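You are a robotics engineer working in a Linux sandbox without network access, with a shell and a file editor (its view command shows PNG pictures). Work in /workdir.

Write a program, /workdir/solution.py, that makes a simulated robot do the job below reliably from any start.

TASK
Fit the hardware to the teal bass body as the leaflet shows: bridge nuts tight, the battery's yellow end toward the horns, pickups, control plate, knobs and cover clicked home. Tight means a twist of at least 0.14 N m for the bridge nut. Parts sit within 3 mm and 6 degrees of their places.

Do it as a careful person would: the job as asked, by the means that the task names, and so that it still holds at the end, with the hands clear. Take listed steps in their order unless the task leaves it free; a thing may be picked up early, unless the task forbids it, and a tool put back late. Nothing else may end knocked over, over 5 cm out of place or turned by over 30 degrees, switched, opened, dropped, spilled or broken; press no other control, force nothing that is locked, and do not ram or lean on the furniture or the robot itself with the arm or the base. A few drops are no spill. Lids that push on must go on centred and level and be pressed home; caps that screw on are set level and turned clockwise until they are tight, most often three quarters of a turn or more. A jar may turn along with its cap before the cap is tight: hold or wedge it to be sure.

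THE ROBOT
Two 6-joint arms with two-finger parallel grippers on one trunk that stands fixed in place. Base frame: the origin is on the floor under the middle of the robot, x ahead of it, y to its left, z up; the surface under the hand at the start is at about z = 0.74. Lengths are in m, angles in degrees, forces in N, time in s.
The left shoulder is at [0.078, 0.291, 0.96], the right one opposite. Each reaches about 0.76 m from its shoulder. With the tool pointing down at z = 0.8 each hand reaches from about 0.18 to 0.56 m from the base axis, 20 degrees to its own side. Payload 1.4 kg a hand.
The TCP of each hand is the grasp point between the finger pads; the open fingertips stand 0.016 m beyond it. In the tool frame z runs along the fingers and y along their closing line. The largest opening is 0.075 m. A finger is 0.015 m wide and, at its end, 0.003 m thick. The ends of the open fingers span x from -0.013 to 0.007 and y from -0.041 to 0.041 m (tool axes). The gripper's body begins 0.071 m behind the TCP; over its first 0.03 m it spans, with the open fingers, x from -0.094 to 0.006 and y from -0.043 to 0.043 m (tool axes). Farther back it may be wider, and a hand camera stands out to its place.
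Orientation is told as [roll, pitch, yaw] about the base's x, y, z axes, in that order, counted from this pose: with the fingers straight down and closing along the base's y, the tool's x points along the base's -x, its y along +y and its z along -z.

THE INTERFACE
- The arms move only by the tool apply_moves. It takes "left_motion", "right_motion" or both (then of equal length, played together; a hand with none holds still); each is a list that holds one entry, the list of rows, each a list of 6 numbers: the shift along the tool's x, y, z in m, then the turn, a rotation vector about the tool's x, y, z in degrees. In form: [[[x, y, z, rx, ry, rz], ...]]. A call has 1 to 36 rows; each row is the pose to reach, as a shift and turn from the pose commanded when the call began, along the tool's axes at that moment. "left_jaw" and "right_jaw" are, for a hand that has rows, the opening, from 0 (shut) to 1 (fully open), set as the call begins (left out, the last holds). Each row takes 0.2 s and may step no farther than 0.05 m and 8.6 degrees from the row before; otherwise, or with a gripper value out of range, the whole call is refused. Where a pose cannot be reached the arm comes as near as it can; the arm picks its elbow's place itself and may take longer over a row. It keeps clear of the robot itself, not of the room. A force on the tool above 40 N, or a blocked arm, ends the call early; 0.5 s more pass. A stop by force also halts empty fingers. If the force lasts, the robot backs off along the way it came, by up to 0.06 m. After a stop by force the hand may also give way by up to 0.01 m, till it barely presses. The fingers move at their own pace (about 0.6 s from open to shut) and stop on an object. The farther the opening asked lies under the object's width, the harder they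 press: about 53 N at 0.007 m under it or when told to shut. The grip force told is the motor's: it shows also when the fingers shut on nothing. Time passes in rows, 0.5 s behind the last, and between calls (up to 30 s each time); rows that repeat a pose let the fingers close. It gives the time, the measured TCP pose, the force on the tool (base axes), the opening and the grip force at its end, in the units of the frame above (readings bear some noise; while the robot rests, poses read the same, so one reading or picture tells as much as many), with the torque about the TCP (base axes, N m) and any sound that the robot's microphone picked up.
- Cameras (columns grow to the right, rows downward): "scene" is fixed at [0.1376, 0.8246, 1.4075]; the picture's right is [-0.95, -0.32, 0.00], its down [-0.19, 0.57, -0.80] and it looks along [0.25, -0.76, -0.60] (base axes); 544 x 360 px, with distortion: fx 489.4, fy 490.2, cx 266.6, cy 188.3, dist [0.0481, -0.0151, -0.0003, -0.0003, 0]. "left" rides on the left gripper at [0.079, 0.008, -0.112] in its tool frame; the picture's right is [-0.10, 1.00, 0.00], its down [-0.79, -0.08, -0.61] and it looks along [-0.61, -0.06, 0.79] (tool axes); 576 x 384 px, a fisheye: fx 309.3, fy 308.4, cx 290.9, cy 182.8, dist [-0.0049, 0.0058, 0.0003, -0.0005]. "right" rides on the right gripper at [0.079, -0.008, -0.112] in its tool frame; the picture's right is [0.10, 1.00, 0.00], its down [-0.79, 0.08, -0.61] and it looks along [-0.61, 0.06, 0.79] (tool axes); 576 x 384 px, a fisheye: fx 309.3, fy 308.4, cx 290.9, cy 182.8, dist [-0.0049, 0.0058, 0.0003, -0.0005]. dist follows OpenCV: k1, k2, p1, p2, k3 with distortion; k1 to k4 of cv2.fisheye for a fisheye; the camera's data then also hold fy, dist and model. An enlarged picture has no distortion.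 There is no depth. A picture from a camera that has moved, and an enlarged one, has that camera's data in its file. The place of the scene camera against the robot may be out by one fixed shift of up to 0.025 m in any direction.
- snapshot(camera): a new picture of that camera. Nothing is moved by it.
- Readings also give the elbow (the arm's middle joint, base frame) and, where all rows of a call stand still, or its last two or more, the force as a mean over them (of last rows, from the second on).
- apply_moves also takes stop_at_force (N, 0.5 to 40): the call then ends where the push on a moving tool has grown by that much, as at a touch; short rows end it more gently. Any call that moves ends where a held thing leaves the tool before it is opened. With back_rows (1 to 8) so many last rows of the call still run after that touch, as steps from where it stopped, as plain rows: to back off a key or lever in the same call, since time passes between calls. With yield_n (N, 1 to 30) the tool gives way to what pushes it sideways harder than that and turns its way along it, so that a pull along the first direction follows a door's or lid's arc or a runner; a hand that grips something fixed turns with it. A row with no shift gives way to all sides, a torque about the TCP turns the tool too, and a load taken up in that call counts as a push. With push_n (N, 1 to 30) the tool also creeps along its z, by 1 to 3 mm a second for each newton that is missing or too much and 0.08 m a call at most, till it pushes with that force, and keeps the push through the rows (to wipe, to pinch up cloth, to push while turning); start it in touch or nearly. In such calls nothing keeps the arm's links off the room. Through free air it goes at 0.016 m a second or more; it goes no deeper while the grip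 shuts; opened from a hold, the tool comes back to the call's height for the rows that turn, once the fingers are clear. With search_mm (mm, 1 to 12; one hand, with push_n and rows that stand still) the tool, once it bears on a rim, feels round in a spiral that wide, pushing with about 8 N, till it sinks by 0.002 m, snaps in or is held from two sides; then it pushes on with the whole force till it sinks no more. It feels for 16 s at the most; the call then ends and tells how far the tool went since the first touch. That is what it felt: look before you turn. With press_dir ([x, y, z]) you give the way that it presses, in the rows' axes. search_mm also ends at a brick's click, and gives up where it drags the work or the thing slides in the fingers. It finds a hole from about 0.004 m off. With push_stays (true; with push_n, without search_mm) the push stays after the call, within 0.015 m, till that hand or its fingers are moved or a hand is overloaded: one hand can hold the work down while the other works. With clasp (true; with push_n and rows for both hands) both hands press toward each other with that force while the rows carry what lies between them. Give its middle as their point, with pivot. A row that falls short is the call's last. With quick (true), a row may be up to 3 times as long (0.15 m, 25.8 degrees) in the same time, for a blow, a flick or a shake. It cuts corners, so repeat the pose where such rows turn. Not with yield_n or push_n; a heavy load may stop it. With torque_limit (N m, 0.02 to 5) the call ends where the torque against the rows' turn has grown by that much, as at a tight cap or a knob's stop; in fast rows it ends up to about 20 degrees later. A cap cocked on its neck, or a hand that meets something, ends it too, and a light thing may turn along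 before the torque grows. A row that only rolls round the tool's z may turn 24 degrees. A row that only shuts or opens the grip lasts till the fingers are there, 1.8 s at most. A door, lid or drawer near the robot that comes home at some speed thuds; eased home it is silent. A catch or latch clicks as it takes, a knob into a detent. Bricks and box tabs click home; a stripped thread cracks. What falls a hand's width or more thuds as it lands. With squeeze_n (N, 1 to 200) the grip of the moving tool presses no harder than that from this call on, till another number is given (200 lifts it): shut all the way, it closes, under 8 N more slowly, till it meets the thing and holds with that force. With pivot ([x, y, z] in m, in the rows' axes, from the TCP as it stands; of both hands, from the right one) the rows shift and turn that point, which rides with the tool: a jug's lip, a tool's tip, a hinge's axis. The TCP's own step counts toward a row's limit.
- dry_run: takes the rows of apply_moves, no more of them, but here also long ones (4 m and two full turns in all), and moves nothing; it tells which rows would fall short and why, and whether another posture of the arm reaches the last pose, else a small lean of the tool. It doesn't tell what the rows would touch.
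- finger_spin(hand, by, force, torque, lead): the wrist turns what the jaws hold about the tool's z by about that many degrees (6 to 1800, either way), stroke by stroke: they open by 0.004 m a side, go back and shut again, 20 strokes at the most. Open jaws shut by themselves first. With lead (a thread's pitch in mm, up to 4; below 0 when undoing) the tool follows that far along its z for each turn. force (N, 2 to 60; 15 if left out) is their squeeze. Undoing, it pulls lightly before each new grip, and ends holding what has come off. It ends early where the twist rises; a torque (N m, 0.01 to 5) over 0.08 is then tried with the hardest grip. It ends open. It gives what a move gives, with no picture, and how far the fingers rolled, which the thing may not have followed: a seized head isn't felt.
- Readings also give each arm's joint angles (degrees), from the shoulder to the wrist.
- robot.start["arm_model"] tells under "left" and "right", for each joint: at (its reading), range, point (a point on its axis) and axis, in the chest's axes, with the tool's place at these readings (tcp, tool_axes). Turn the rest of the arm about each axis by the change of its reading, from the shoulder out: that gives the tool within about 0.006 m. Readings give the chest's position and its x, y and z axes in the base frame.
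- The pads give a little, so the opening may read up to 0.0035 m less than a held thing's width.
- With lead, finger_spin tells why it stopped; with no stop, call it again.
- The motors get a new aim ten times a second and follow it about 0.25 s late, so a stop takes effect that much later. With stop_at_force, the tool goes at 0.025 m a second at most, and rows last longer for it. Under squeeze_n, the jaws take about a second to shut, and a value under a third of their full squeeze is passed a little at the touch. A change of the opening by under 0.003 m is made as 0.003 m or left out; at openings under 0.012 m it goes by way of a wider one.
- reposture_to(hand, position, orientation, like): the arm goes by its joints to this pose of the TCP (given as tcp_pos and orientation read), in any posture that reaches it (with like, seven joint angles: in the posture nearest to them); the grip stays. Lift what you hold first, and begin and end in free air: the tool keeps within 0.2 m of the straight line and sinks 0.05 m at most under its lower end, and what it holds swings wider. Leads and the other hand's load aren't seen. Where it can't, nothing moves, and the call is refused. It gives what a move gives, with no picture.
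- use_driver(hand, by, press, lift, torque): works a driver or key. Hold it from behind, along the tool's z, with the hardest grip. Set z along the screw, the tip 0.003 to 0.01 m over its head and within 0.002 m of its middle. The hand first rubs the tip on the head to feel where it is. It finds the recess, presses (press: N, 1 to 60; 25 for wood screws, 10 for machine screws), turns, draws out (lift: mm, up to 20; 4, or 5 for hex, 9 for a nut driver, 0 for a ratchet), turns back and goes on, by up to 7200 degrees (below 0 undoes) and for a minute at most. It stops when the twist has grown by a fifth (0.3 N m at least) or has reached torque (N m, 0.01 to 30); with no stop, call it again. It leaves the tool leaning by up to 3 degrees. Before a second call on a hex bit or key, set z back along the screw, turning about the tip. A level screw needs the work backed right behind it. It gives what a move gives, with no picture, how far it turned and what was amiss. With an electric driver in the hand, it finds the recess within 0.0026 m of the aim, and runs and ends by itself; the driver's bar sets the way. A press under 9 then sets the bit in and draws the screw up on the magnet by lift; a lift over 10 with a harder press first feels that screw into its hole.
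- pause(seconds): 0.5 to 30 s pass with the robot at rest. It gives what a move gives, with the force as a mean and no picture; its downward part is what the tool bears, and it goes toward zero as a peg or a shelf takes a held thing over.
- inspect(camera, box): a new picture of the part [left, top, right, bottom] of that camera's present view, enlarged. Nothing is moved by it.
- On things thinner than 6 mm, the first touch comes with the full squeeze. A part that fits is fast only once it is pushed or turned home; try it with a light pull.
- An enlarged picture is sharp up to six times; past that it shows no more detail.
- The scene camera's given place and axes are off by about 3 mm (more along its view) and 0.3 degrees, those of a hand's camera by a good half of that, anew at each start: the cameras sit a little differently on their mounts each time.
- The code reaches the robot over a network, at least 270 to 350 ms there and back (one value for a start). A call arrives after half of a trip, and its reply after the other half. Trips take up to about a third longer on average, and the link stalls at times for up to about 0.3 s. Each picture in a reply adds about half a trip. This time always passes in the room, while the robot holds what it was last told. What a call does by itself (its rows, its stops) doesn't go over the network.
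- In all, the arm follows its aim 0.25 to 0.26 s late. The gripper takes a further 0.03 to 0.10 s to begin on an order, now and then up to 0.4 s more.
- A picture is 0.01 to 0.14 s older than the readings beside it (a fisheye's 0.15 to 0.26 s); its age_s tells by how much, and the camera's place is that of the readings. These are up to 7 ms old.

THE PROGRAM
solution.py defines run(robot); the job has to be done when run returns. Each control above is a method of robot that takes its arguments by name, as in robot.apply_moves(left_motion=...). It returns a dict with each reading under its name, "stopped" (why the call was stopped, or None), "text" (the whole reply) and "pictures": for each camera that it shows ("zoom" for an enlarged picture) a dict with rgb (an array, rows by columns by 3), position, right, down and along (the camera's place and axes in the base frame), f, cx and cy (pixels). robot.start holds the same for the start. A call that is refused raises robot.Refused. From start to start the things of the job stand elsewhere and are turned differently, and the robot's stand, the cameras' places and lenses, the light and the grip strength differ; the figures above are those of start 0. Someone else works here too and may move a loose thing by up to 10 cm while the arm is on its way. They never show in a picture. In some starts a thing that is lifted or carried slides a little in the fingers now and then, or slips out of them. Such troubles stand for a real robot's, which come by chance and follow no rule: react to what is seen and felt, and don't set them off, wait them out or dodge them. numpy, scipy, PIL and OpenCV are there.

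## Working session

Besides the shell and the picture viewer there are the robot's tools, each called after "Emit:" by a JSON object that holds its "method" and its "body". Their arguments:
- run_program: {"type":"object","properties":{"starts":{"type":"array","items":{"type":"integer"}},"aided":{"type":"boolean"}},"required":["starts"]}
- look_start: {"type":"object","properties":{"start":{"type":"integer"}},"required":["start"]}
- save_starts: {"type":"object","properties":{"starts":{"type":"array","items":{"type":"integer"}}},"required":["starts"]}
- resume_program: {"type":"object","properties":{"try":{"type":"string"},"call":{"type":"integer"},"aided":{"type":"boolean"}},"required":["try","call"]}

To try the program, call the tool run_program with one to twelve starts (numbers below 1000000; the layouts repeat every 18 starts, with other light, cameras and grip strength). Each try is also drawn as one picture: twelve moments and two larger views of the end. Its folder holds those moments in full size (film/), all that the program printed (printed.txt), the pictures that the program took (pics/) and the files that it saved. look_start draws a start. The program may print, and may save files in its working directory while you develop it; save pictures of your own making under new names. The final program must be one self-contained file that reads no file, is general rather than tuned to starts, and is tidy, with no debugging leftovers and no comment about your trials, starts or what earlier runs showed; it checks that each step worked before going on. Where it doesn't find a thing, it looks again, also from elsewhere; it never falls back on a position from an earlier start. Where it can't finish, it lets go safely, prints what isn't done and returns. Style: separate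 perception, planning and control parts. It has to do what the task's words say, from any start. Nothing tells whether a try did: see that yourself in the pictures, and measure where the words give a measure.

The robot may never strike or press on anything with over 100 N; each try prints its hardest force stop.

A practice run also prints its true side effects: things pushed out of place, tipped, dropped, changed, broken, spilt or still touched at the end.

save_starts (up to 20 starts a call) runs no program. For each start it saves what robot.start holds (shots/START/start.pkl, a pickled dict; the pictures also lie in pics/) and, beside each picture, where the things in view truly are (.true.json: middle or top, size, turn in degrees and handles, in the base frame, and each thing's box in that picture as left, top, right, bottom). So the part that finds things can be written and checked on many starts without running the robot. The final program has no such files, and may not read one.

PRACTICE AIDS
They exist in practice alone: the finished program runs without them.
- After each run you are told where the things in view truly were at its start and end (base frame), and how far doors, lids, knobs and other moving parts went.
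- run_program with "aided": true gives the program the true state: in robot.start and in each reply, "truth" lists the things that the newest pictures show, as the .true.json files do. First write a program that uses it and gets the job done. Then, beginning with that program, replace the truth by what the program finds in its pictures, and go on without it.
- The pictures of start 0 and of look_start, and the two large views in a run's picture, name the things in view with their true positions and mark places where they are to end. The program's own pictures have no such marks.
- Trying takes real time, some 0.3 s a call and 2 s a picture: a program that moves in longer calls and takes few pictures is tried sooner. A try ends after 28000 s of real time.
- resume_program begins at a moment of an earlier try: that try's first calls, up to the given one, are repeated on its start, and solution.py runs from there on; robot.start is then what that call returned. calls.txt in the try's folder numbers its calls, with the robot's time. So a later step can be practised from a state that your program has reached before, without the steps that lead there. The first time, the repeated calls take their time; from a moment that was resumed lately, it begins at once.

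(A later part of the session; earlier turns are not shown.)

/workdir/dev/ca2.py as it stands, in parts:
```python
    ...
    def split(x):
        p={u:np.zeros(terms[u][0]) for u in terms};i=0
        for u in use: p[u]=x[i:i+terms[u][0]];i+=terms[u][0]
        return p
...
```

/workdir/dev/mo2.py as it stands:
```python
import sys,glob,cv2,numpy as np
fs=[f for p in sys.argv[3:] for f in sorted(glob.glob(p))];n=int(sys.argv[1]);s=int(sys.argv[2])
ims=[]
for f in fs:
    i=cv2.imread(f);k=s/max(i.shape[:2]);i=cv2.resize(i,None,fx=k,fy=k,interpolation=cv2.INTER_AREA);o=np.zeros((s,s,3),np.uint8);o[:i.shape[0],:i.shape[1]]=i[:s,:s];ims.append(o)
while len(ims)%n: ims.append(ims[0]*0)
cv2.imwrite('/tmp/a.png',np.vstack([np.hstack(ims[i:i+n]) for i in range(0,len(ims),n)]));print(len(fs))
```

View /tmp/a.png

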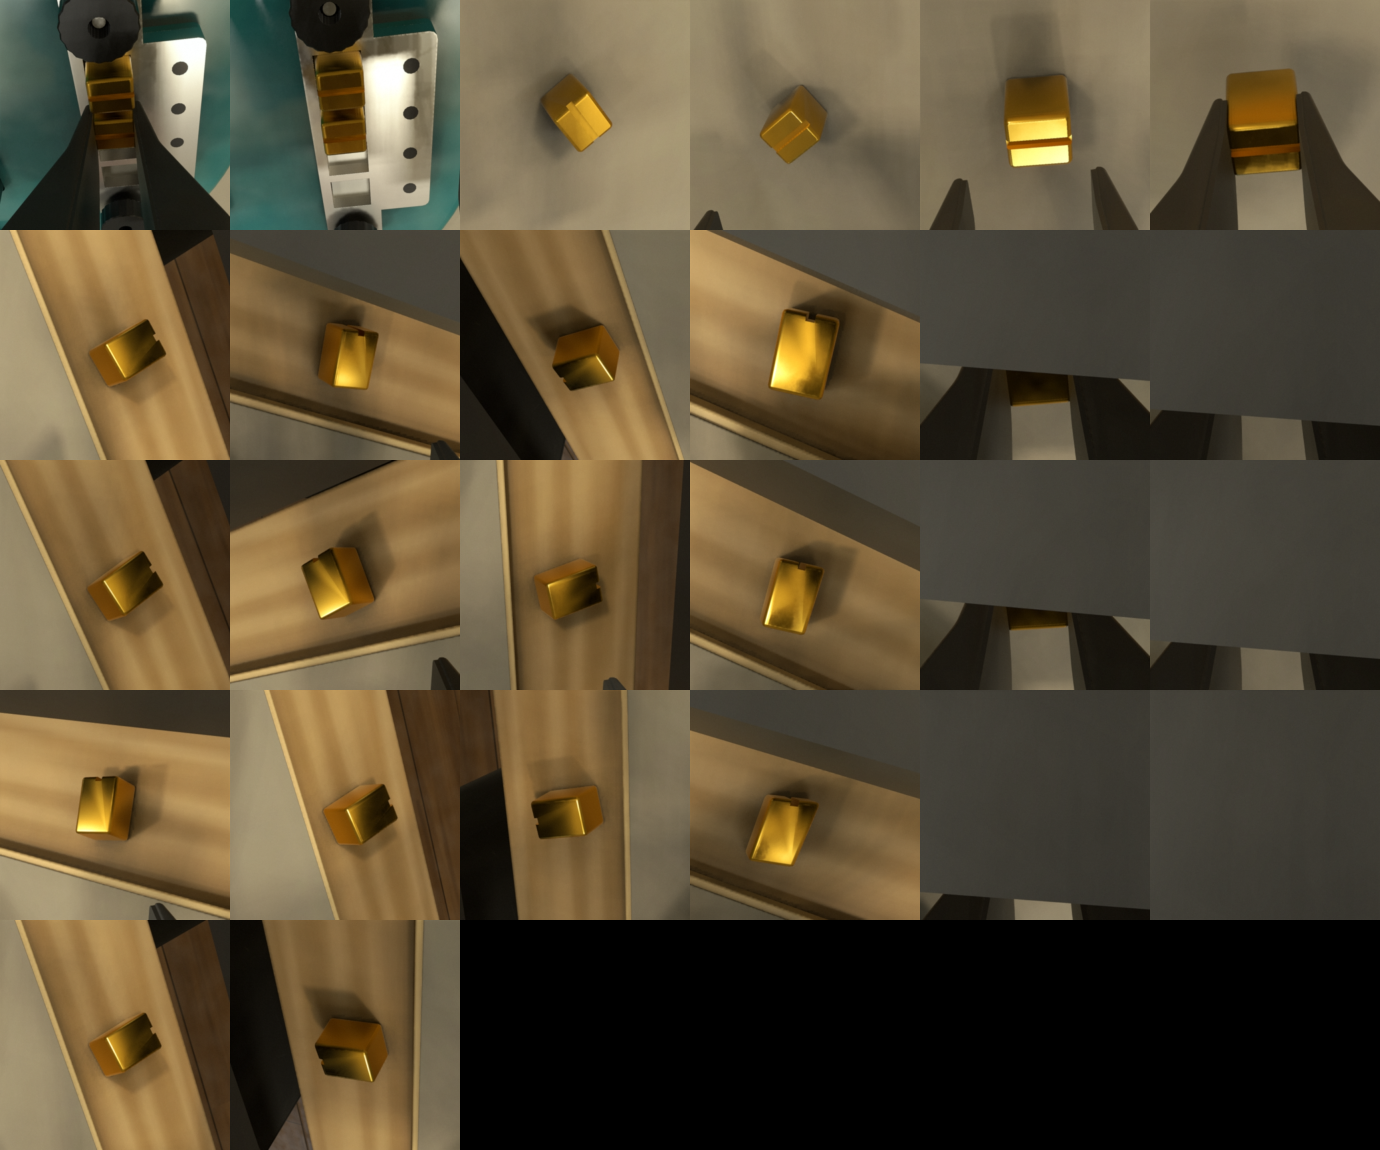

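```bash
cd /workdir; cat > dev/zs.sh <<'E'
#!/bin/sh
# zs.sh RUN FROM TO [cols size]
fs=$(ls runs/$1/pics/*_zoom.png | awk -F/ -v a=$2 -v b=$3 '{split($NF,p,"_"); if (p[1]+0>=a && p[1]+0<=b) print p[1]+0, $0}' | sort -n | cut -d' ' -f2)
echo $fs | tr ' ' '\n' | sed 's#.*/##; s#_zoom.png##' | xargs -n ${4:-6}
python3 dev/mo2.py ${4:-6} ${5:-230} $fs
E
chmod +x dev/zs.sh; dev/zs.sh 054_start158 830 1060 7 200
```

```text
833 838 850 854 858 861 869
871 880 888 890 897 903 905
912 918 925 941 944 948 955
957 962 968 974 989 992 997
1002 1004 1011 1017 1019 1025 1031
1038 1054 1059
38
```

View /tmp/a.png

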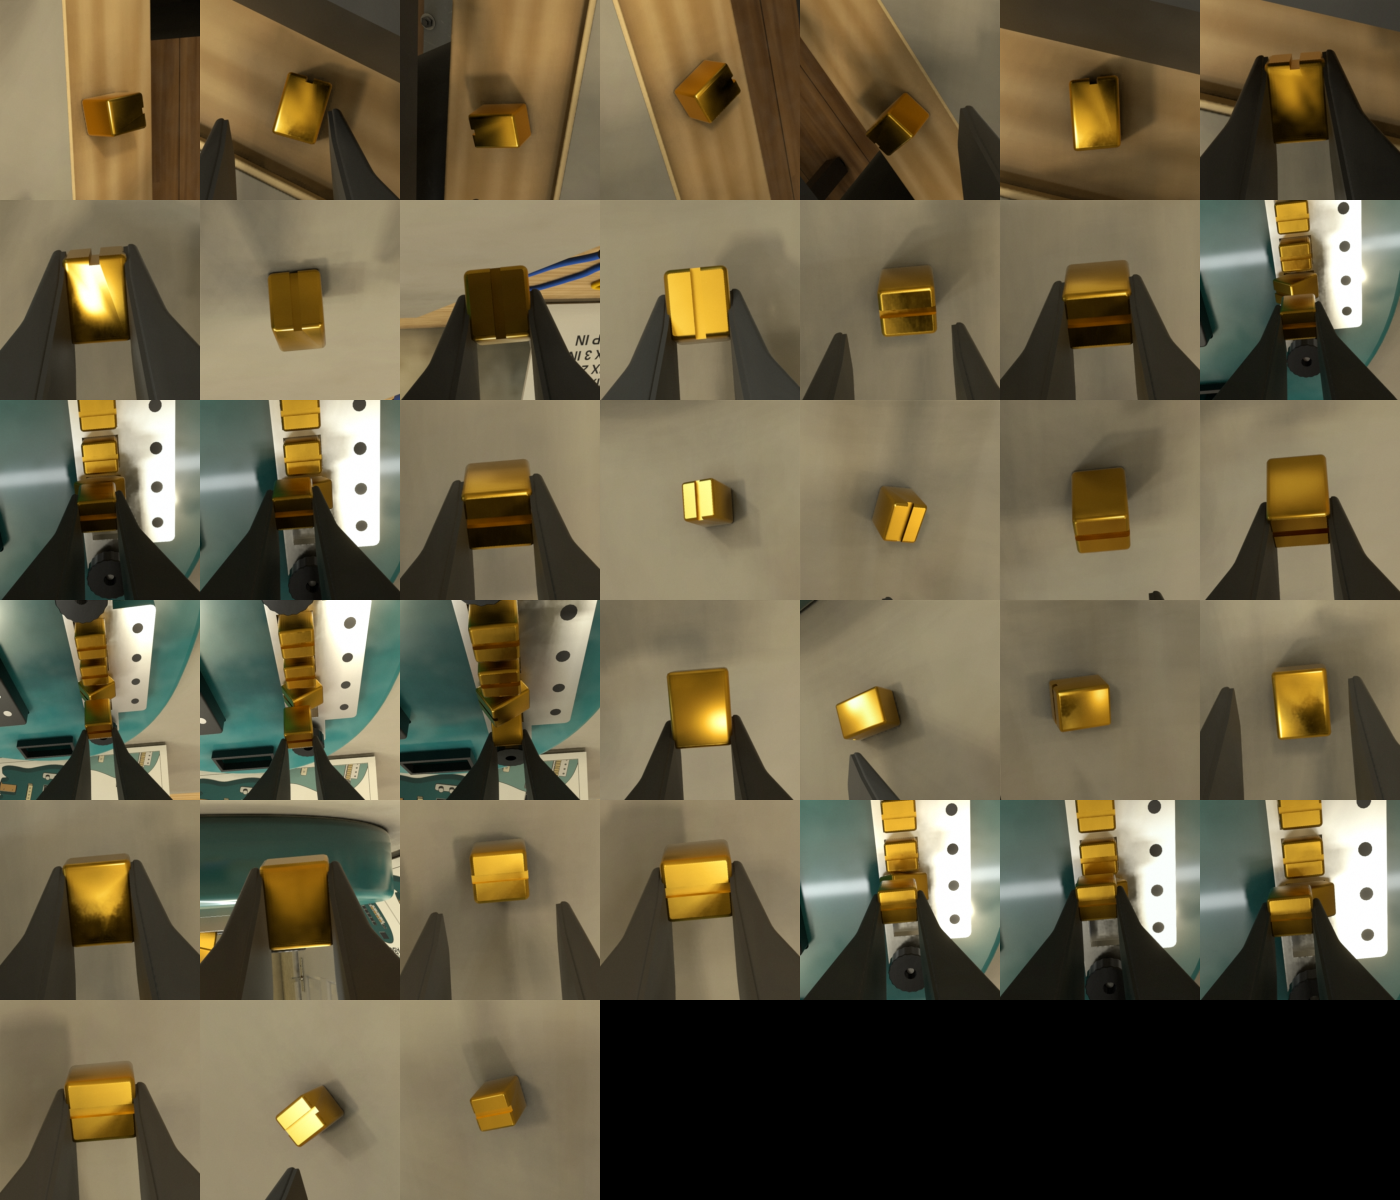

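```bash
cd /workdir; dev/zs.sh 054_start158 1060 1480 9 155
```

```text
1063 1069 1071 1076 1082 1089 1096 1103 1110
1117 1124 1132 1139 1145 1156 1158 1162 1166
1181 1185 1190 1197 1199 1207 1214 1216 1227
1235 1237 1242 1246 1254 1262 1264 1266 1268
1270 1279 1282 1285 1288 1292 1297 1299 1306
1313 1316 1325 1332 1334 1339 1344 1351 1359
1361 1363 1365 1374 1377 1381 1384 1397 1399
1401 1404 1406 1409 1414 1420 1422 1427 1432
1439 1445 1451 1453 1455 1457 1459 1461 1465
1468 1472 1478
84
```

View /tmp/a.png

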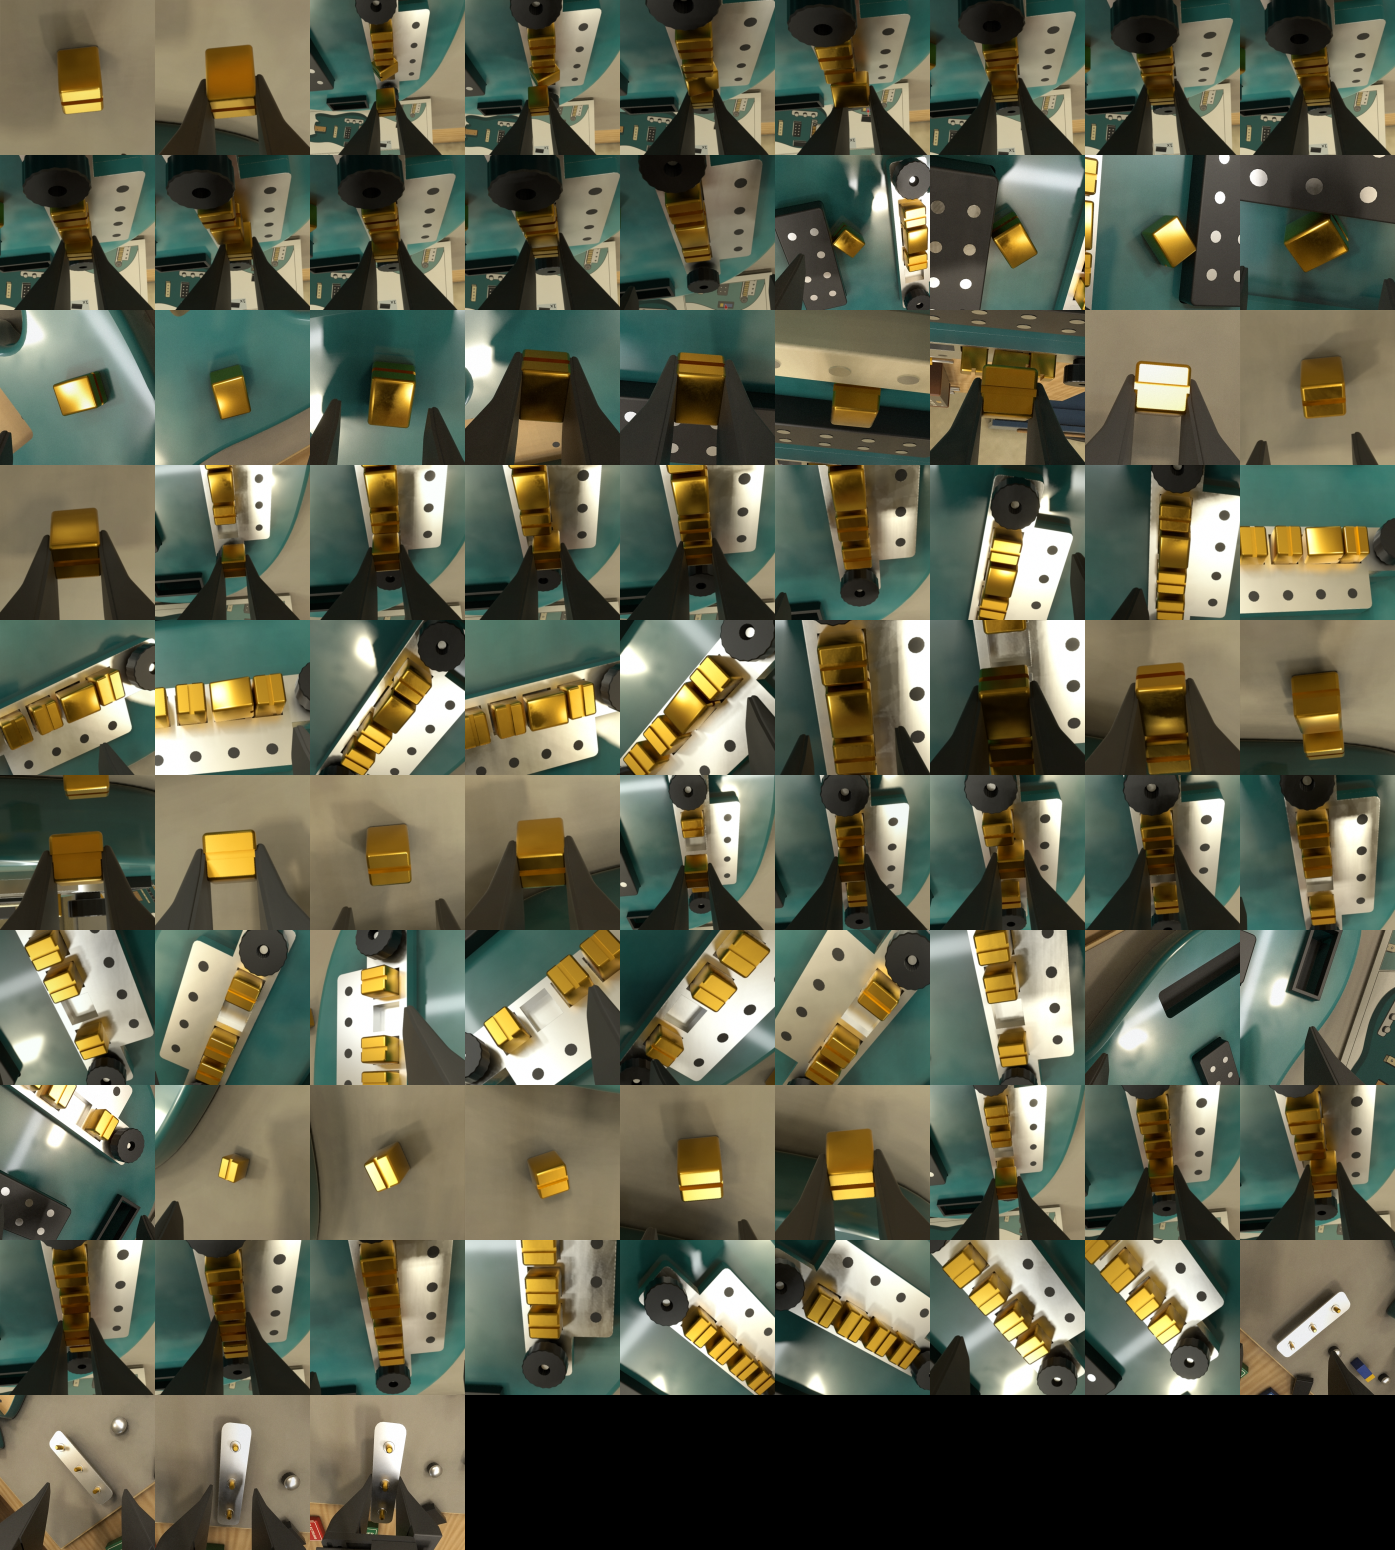

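```bash
cd /workdir; dev/zs.sh 054_start152 850 1260 9 155
```

```text
851 853 859 865 872 880 888 891 894
898 905 907 915 922 924 929 934 941
948 956 962 964 966 968 976 980 984
987 994 1000 1002 1008 1014 1021 1028 1035
1042 1049 1056 1063 1071 1077 1084 1091 1098
1105 1112 1119 1126 1133 1140 1148 1153 1166
1169 1172 1178 1192 1196 1200 1206 1208 1215
1219 1226 1232 1234 1236 1238 1240 1242 1244
1246 1250 1253 1256 1260
77
```

View /tmp/a.png

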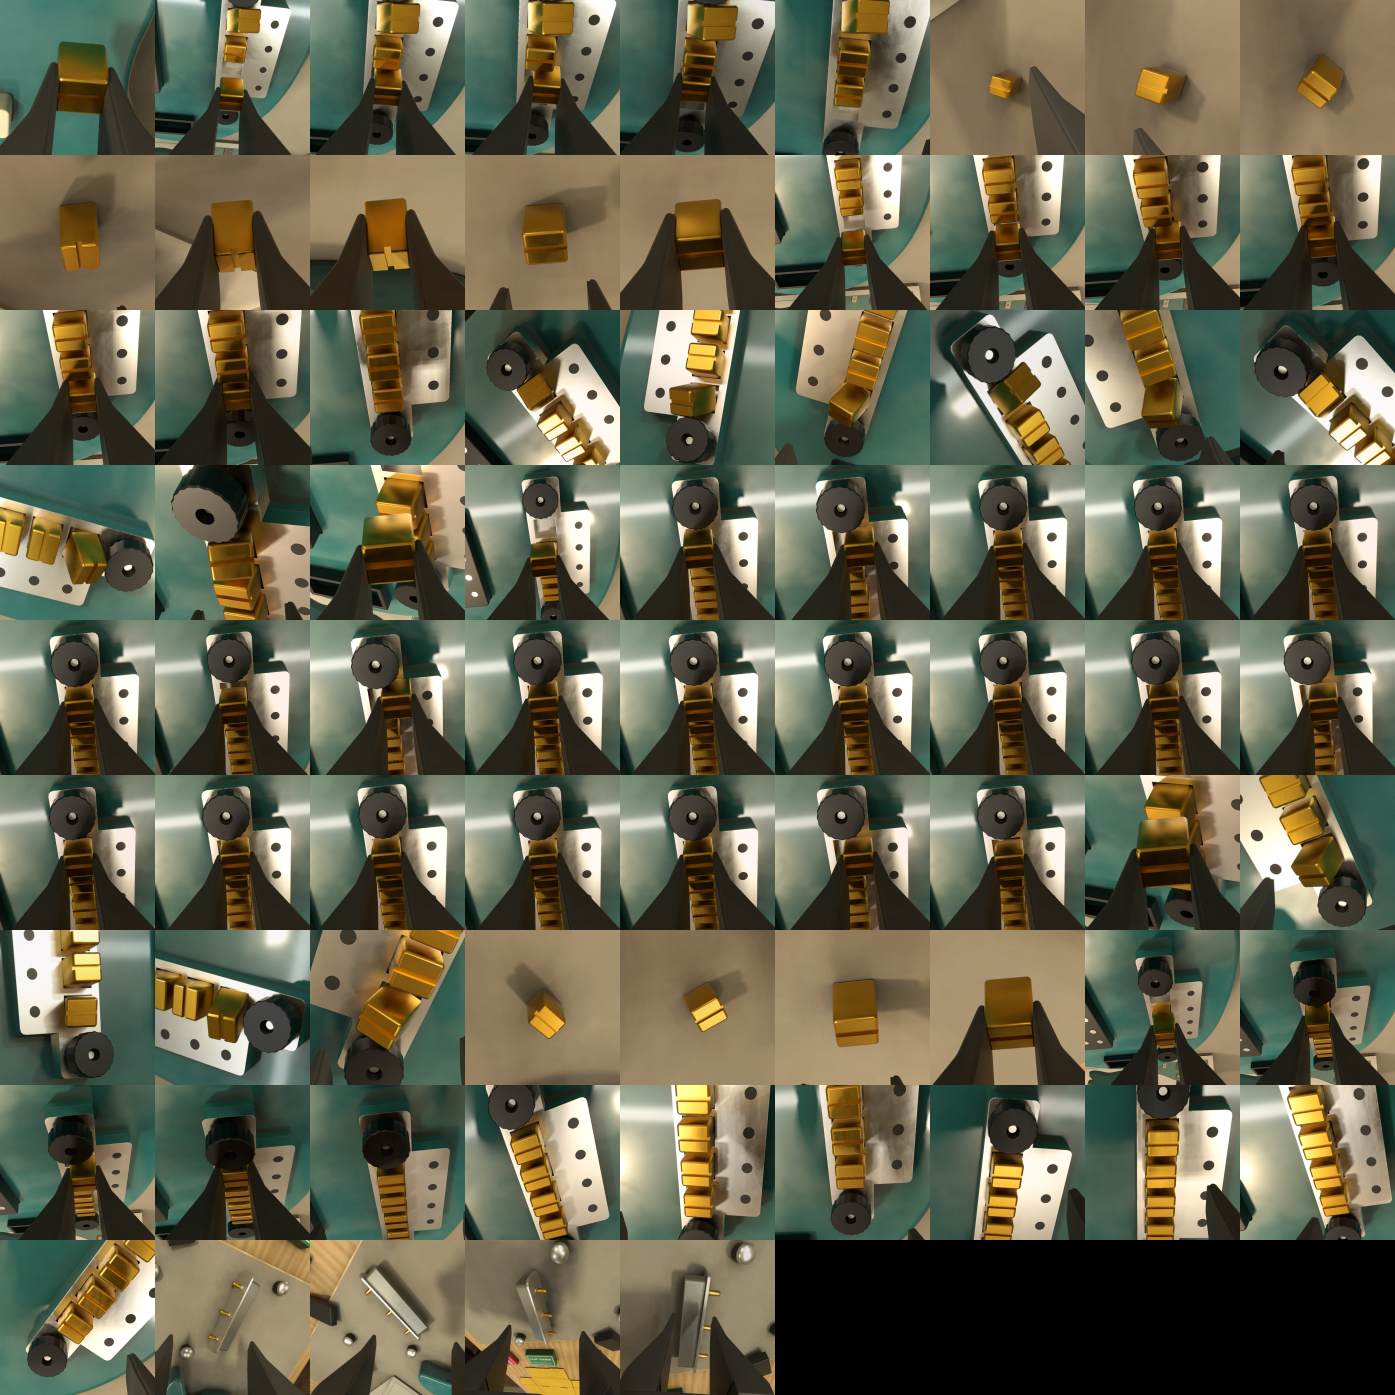

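```bash
cd /workdir; cat dev/build.py dev/d_base.py dev/d_run.py dev/st.py dev/ak0.py; wc dev/d_log.py
```

```text
import glob,sys
parts=sorted(glob.glob('/workdir/src/*.py'))
text=''.join(open(p).read() for p in parts).rstrip()+'\n'
open('/workdir/dev/lib.py','w').write(text)
if len(sys.argv)>1:
    extra='' if sys.argv[1]=='final' else '\n\n'+''.join(open(f'/workdir/dev/{a}').read() for a in sys.argv[1:])
    open('/workdir/solution.py','w').write(text+extra)
import pickle,time,sys,os,glob,json
np.set_printoptions(suppress=True,precision=2,linewidth=190)
KINDS={k.name:k for k in LEAFLET_ORDER}
TRUE_NAMES={'bass bridge':BRIDGE,'string saddle':SADDLE,'bass battery':BATTERY,'wide pickup':WIDE_PICKUP,'slim pickup':SLIM_PICKUP,'bridge nut':NUT,'control plate':PLATE,'dome knob':KNOB,'battery cover':COVER}
def mm6(p): return twist(p)*[1e3,1e3,1e3,1,1,1]
class Dev:
    """robot wrapper that counts calls"""
    def __init__(s,robot,start=None,n=0): s._r=robot;s.start=start or robot.start;s.Refused=robot.Refused;s.n=n;s.truth=None
    def __getattr__(s,name):
        def f(**k):
            s.n+=1;r=getattr(s._r,name)(**k)
            if r.get('truth'): s.truth=r['truth']
            return r
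        return f
def skey(r): return '%.1f_%s'%(r['time'],'_'.join('%d'%round(1e4*x) for x in list(r['left_tcp_pos'])+list(r['right_tcp_pos'])))
class P(pickle.Pickler):
    def persistent_id(s,o):
        if isinstance(o,Kind): return ('kind',o.name)
        if isinstance(o,Dev): return ('robot',)
        if isinstance(o,Terrain): return ('none',)
        if isinstance(o,Shape):
            for n,x in dict(globals(),**{'F%d'%i:f for i,f in FINGERS.items()}).items():
                if x is o: return ('shape',n)
        if isinstance(o,type) and o.__name__ in globals() and globals()[o.__name__] is o: return ('shape',o.__name__)
class U(pickle.Unpickler):
    def persistent_load(s,p):
        if p[0]=='kind': return KINDS[p[1]]
        if p[0]=='robot': return s.robot
        if p[0]=='shape': return dict(globals(),**{'F%d'%i:f for i,f in FINGERS.items()})[p[1]]
def checkpoint(b,label,extra=None):
    r=b.link.robot;b.link.call('pause',seconds=.5)
    with open('/workdir/dev/states/%s.pkl'%skey(b.link.readings),'wb') as f:
        pickle.dump((r.start,r.n),f);P(f).dump((b,extra))
    print('CHECKPOINT',label,'call',r.n,'t',b.link.readings['time'])
def restore(robot):
    key=np.array(skey(robot.start).split('_'),float)
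    if key[0]<1: return None,None
    fs=sorted(glob.glob('/workdir/dev/states/*.pkl'),key=os.path.getmtime)[::-1]
    d=[np.abs(np.array(os.path.basename(f)[:-4].split('_'),float)-key).sum() for f in fs];p=fs[int(np.argmin(d))];print('restore',skey(robot.start),p,min(d))
    with open(p,'rb') as f:
        start,n=pickle.load(f);u=U(f);u.robot=Dev(robot,start,n);b,extra=u.load()
    b.link.readings=robot.start;vars(b).setdefault("brink",b.mat[0,3]-.198);b.settle(b.body,b.mat);return b,extra
def layout_truth(start):
    best=None
    for s in range(18):
        d={}
        for c in ['scene','left','right']:
            for t in json.load(open(f'/workdir/shots/{s}/pics/000_{c}.true.json'))['things']: d[(t['name'],tuple(t['centre']))]=t
        tr=start['truth'];tr=tr['things'] if isinstance(tr,dict) else tr
        n=sum((t['name'],tuple(t['centre'])) in d for t in tr)
        if best is None or n>best[0]: best=(n,list(d.values()))
    return best[1]
def truth_parts(b,things):
    t=[t for t in things if t['name']=='bass body'][0]
    fix=b.body@shift(-.0016,-.0029,-.0095)@inverse(shift(*t['centre'][:2],.7825)@turn(Z,t['yaw']));out=[]
    for t in things:
        if t['name'] in TRUE_NAMES:
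            k=TRUE_NAMES[t['name']];out.append(Part(k,fix@shift(t['centre'])@turn(Z,t['yaw'])@turn(X,t['tilt'])@shift(-k.middle)))
    return out
def pic(name,v,items,blockers=()):
    im=(255*(v.rgb/255)**.8).astype(np.uint8).copy();cols=[(255,0,255),(0,255,0),(255,60,0),(0,160,255)]
    for k,(shape,pose) in enumerate(items):
        Q=apply(pose,shape.edges(apply(inverse(pose),v.eye)).points);Q=Q[v.shows(Q,0,blockers)]
        for p in v.project(Q): cv2.circle(im,(int(p[0]*16),int(p[1]*16)),14,cols[k%4],-1,cv2.LINE_AA,4)
    pic.n=getattr(pic,'n',0)+1
    pickle.dump(({k:x for k,x in vars(v).items() if k not in('cache','blockers')},[p for _,p in v.blockers],[p for _,p in items]),open('v_%03d_%s.pkl'%(pic.n,name),'wb'))
    cv2.putText(im,name,(3,20),0,.7,(255,255,0),2);cv2.imwrite('o_%03d_%s.png'%(pic.n,name),im[...,::-1])
def brief(r):
    t=r['text'];keep=[l for l in t.split('\n') if not any(l.startswith(x) for x in('left','right','chest','time','truth'))]
    return ' / '.join(keep)[:300]
import traceback,resource
VERBOSE=False
real_run=run
def a_fit(r,x,f,k,n):
    if x is not f.bench.seated(k,n): checkpoint(f.bench,k.name)
wrap(Fitter,'fit',a_fit,lambda f,k,n:print('==',k.name,n) or (getattr(f.bench.seated(k,n),'home',0) and f.bench.seated(k,n)))
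def b_rec(f):
    print('  TROUBLE',tt(),sys.exc_info()[1]);'view' in LAST and pic('trouble',LAST['view'],[])
wrap(Fitter,'recover',None,b_rec)
wrap(globals(),'calibrate',lambda r,*a:LAST.update(misses=r[1]))
def a_find(r,x,b,pts,*a):
    print('find',len(pts),'missing',{k.name:int(b.missing(k)) for k in LEAFLET_ORDER if b.missing(k)},'exams',ME.get('exams'),tt(),[desc(p) for p in b.loose if p not in x or VERBOSE])
    if not a: checkpoint(b,'inventory')
wrap(Bench,'find_parts',a_find,lambda b,*a:list(b.loose))
wrap(Bench,'set_up',lambda r,x,b:(print('misses',p3(LAST['misses'])),checkpoint(b,'set_up')))
def run(robot):
    b,x=restore(robot);job=Job(Dev(robot)) if b is None else Job.__new__(Job)
    if b is not None:
        job.bench=b;job.fitter=Fitter(b)
        for p in b.fitted: p.home=p.home or p.fast
        for k,v in vars(Bench(b.link.robot)).items(): vars(b).setdefault(k,v)
        job.prepare=lambda:b.loose or b.fitted or b.find_parts(b.floor())
    ME['b']=job.bench;globals()['Job']=lambda robot:job
    out=sys.stdout;sys.stdout=open('log.txt','w',buffering=1)
    try: real_run(robot)
    except Exception: traceback.print_exc(file=sys.stdout);traceback.print_exc(limit=-2,file=out)
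    sys.stdout=out
    lines=open('log.txt').read().split('\n')
    print('\n'.join(l[:150] for l in lines if l.startswith(('  TROUBLE','Stopped','Not done','All hard'))))
    print('hops',sum(l.startswith('   aim') for l in lines)-2*len(job.bench.fitted),tt(),'cpu %.0f mem %d'%(time.process_time(),resource.getrusage(0).ru_maxrss/1e3))
import sys;sys.path.insert(0,'/workdir/dev')
from util import *
import __main__,lib;__main__.__dict__.update(vars(lib))
exec(open('/workdir/dev/d_base.py').read())
def state(t):
    f=sorted(glob.glob('/workdir/dev/states/%s_*'%t),key=os.path.getmtime)[-1]
    with open(f,'rb') as fh:
        start,n=pickle.load(fh);u=U(fh);u.robot=None;b,_=u.load()
    vars(b).setdefault("brink",b.mat[0,3]-.198);b.settle(b.body,b.mat);return b
def pit(t): return int(round(np.degrees(np.arcsin(t[2,0]))))
def hmap(T,centre=None,half=.12,scale=4,pts=None,top=.81):
    h=T.heights;im=cv2.applyColorMap((np.clip((h-.735)/(top-.735),0,1)*255).astype(np.uint8),cv2.COLORMAP_TURBO)[...,::-1]
    if centre is None: centre,half,scale=np.array([.45,0,0]),np.array([.35,.62,0]),2
    (x0,y0),(x1,y1)=(T.GRID.index(centre+s*np.array(half)) for s in(-1,1))
    im=cv2.resize(np.ascontiguousarray(im[x0:x1,y0:y1]),None,fx=scale,fy=scale,interpolation=cv2.INTER_NEAREST)
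    for p in ([] if pts is None else pts):
        c=((p[:2]-T.GRID.LOW)/T.GRID.cell-[x0,y0])*scale;cv2.circle(im,(int(c[1]),int(c[0])),1,(255,255,255),-1)
    return im[::-1,::-1]
def show(c): return '%s c%.1f w%.0f o%.0f %d>%d %s'%(c.hand,c.cost,c.width*1e3,c.opening*1e3,pit(c.pick),pit(c.place),'' if c.rest is None else (c.rest[:3,3]*1e3).round())
def load_view(b,run,name):
    d=json.load(open(f'/workdir/runs/{run}/pics/{name}.json'));d['rgb']=cv2.imread(f'/workdir/runs/{run}/pics/{name}.png')[...,::-1].copy()
    hand=name.split('_')[1];arm=b.arms[hand];v=View(d)
    told=inverse(arm.mount)@arm.lens.pose
    v.hand,v.read,v.white=hand,v.pose@inverse(told),arm.white;v.local=arm.lens.pose
    q=arm.kinematics.ideal.solve(v.read);v.pose=arm.kinematics.forward(q+arm.kinematics.error(q))@v.local
    v.blockers=[(shape,inverse(v.local)@pose) for shape,pose in hand_solids(OPEN)]
    return v
def snaps(run,lo=0,hi=1e9):
    n=[os.path.basename(f)[:-4] for f in glob.glob(f'/workdir/runs/{run}/pics/*.png') if 'zoom' not in f and 'scene' not in f]
    return sorted([x for x in n if lo<=int(x.split('_')[0])<=hi],key=lambda x:int(x.split('_')[0]))
def ld(f):
    d,bl,it=pickle.load(open(f,'rb'));v=View.__new__(View);vars(v).update(d);v.cache={}
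    v.blockers=[(s,p) for (s,_),p in zip(hand_solids(OPEN),bl)];return v,it
# build offline cases of parts askew in their seats from the final-build run 051
from st import *
import copy as cp
b=state('2750.1')
def raw(run,name):
    d=json.load(open(f'/workdir/runs/{run}/pics/{name}.json'));d['rgb']=cv2.imread(f'/workdir/runs/{run}/pics/{name}.png')[...,::-1].copy();return View(d)
def case(run,xy,yaw,pairs):
    body=shift(*xy,BODY_TOP)@turn(Z,yaw)@shift(.0016,.0029,0);out=[]
    for z,w in pairs:
        zoom,wide=raw(run,'%d_zoom'%z),raw(run,w);hand=w.split('_')[1];local=b.arms[hand].lens.pose
        for v,l in((zoom,local@inverse(wide.pose)@zoom.pose),(wide,local)):
            v.hand,v.local=hand,l;v.blockers=[(s,inverse(l)@p) for s,p in hand_solids(OPEN)]
        fit=max((fit_body([wide],shift(dx,dy,0)@body,20,4) for dx in(-.015,0,.015) for dy in(-.015,0,.015)),key=lambda f:f.support)
        c=body@inverse(fit.pose);print(run,z,'sup %.2f'%fit.support,mm6(c).round(1))
        zoom.pose=c@zoom.pose;wide.pose=c@wide.pose;out.append((zoom,wide))
    white=mat_colour([w for _,w in out],body);print(white)
    vs=[]
    for z,w in out:
        z.balance(white);vs.append(({k:x for k,x in vars(z).items() if k not in('cache','blockers')},[p for _,p in z.blockers]))
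    return body,vs
C={'bat131':case('051_start131',(.465,-.02),-92,[(1585,'1586_left'),(1589,'1590_left'),(1592,'1593_left')]),
   'bat129':case('051_start129',(.443,-.024),-90,[(1206,'1207_left'),(1210,'1211_left'),(1213,'1214_left')]),
   'sad127':case('051_start127',(.4925,-.124),-90,[(1354,'1355_right'),(1357,'1358_right'),(1360,'1361_right')])}
pickle.dump(C,open('/workdir/dev/askew.pkl','wb'))
  54  261 4445 dev/d_log.py
```

```bash
cd /workdir; cat dev/d_log.py; cat dev/d_cover.py
```

```text
T0=time.time();ME={}
def tt(): return '[%d|%d]'%(ME['b'].link.robot.n,time.time()-T0)
def wrap(cls,name,after=None,before=None):
    f=getattr(cls,name) if not isinstance(cls,dict) else cls[name]
    def g(*a,**k):
        x=before(*a,**k) if before else None
        r=f(*a,**k)
        if after: after(r,x,*a,**k)
        return r
    cls.__setitem__(name,g) if isinstance(cls,dict) else setattr(cls,name,g)
LAST={}
wrap(Arm,'enlarge',lambda r,x,*a,**k:LAST.update(view=r))
wrap(globals(),'fit_shape',lambda r,x,shape,*a,**k:isinstance(shape,Shape) and LAST.update({shape:r}))
def p3(v,n=1): return '('+' '.join('%.*f'%(n,x) for x in v)+')'
def desc(p): return '%s %s T%d s%.2f'%(p.kind.name,p3(p.centre*1e3,0),angle(p.pose[:3,2],Z),p.support)
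def pit(t): return int(round(np.degrees(np.arcsin(t[2,0]))))
wrap(Link,'call',lambda r,x,s,c,**k:(r.get('stopped') or 'heard' in r['text'] or 'short' in r['text']) and print('   !',tt(),(r.get('stopped') or '')[:70],[l[:170] for l in r['text'].split('\n') if l.startswith('heard') or 'short' in l]))
def a_exam(r,x,b,blob,*a):
    new=[p for p in b.loose if p not in x];pic('ex',LAST['view'],[(p.kind.shape,p.pose) for p in new])
    print('  exam',blob.sort,p3(blob.point*1e3,0),int(blob.length*1e3),[desc(p) for p in new])
    ME['exams']=ME.get('exams',0)+1
wrap(Bench,'examine',a_exam,lambda b,*a:list(b.loose))
def a_rec(r,x,*a): LAST['found']=r
wrap(globals(),'recognise',a_rec)
def a_study(r,x,b,part):
    f=LAST['found'];print('  study' if r else '  NOT STUDIED',tt(),desc(part),'n',len(f.views),'sup %.2f col %.2f sure %.1f'%(f.support,f.colour,min(f.sureness,9)))
    pic('study',f.views[-1],[(part.kind.shape,f.poses[-1])])
wrap(Bench,'study',a_study)
wrap(Fitter,'plan',lambda c,x,*a:c and print('  plan DRAG',tt(),c.hand,'r%.1f'%c.risk,p3(c.move*1e3),pit(c.pick),int(heading(c.pick[:3,0]))) if isinstance(c,Drag) else c and print('  plan',tt(),c.hand,'ROUGH'*c.rough,'c%.1f r%.1f w%.0f o%.0f %d>%d'%(c.cost,c.risk,c.width*1e3,c.opening*1e3,pit(c.pick),pit(c.place)),'' if c.rest is None else 'rest '+p3(c.rest[:3,3]*1e3,0)))
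def a_sight(r,x,f,arm,part):
    print('  sight',p3((apply(r,part.kind.middle)-part.centre)*1e3),'%.1f deg'%part.kind.turn_between(r,part.pose),'sup %.2f'%LAST[part.kind.shape].support);pic('sight',LAST['view'],[(part.kind.shape,r)])
wrap(Fitter,'sight',a_sight)
def a_refit(r,x,h,view,play,*a):
    LAST['refit']='held %s %.2f'%(p3(mm6(h.grip@inverse(x))),r.support)
    if play>.35: print('  '+LAST['refit'],'w%.1f'%(h.arm.opening*1e3));pic('held',view,[(h.kind.shape,r.pose)])
wrap(Hold,'refit',a_refit,lambda h,*a:h.grip)
def a_whole(r,x,view,body,*a):
    LAST['whole']=r;d=(r.pose-body)[:3,3]*1e3
    if np.linalg.norm(d)>3.5 or r.support<.45: print('   body moved',p3(d),'%.2f'%r.support)
wrap(globals(),'fit_assembly',a_whole)
def a_aim(r,x,f,n):
    seat,v=r,LAST['view'];h=f.hold;k=h.kind;d=mm6(h.pose@inverse(seat));d[:3]=(h.pose-seat)[:3,3]*1e3-[0,0,k.entry]
    print('   aim off',p3(d),'z %.1f'%(h.arm.tool[2,3]*1e3),LAST['refit'],'seat',p3((seat-f.bench.body@k.seat(n))[:3,3]*1e3),'%.2f'%LAST['whole'].support,'%.2f'%LAST[k.host.shape if k.host else BODY].support)
    pic('aim',v,[(BODY,LAST['whole' if k.host else BODY].pose),(k.shape,h.pose)]+([(k.host.shape,LAST[k.host.shape].pose)] if k.host else []))
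wrap(Fitter,'aim',a_aim)
wrap(Arm,'bear_down',lambda r,x,arm,tool,point,force:force!=4.5 and print('   bear',force,p3((arm.tool-tool)[:3,3]*1e3),'%.1f deg'%gap(arm.tool,tool)[1],'F',p3(arm.reading('force'),0)))
def a_meas(r,x,f,view,part):
    tr=[t for t in f.bench.link.robot.truth or [] if TRUE_NAMES.get(t['name']) is part.kind and np.linalg.norm(np.array(t['centre'])-part.centre)<.015]
    print('  measure',tt(),'NOT THERE' if r is None else '%.1f'%(r*1e3),'col %.2f'%LAST['col'],[(t['centre'],t['tilt']) for t in tr]);pic('meas',LAST['view'],[(part.kind.shape,shift(0,0,r or 0)@LAST['seat'])],[(BODY_BLOCK,f.bench.body,0)])
wrap(globals(),'colour_match',lambda r,*a:LAST.update(col=r))
wrap(Fitter,'see_fitted',a_meas);wrap(Fitter,'see_seat',lambda r,*a:LAST.update(seat=r))
wrap(Fitter,'wring',lambda r,x,f,arm,part,before,t:print('   wring',tt(),'%.2f before %.2f turned %.0f'%(r,before,gap(x,arm.tool)[1])),lambda f,arm,*a:arm.tool)
wrap(Fitter,'hook_on',lambda r,x,f,s:print('   hooked %.1f'%((f.hold.pose-r)[2,3]*1e3)))
wrap(Hold,'gauge',lambda r,x,h,*a:print('   gauge bias',p3(h.bias*1e3),'z %.1f'%(h.arm.tool[2,3]*1e3)))

def assemble(job):
    f=job.fitter;b=job.bench;real=Fitter.hook_on;corners=hooking_corners
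    def many(f,seat):
        for k in range(8):
            globals()['hooking_corners']=lambda *a:np.roll(corners(*a),-k,0)
            print('trial',k)
            seat=real(f,seat);hold,arm=f.hold,f.hold.arm
            if k==7: return seat
            arm.relax();arm.rise(.016-(hold.pose-seat)[2,3]);hold.gauge(.002*(-1)**(k//2),.01);seat=f.aim(0)
    Fitter.hook_on=many
    job.persist(f.fit,COVER,0)
Job.assemble=assemble
```

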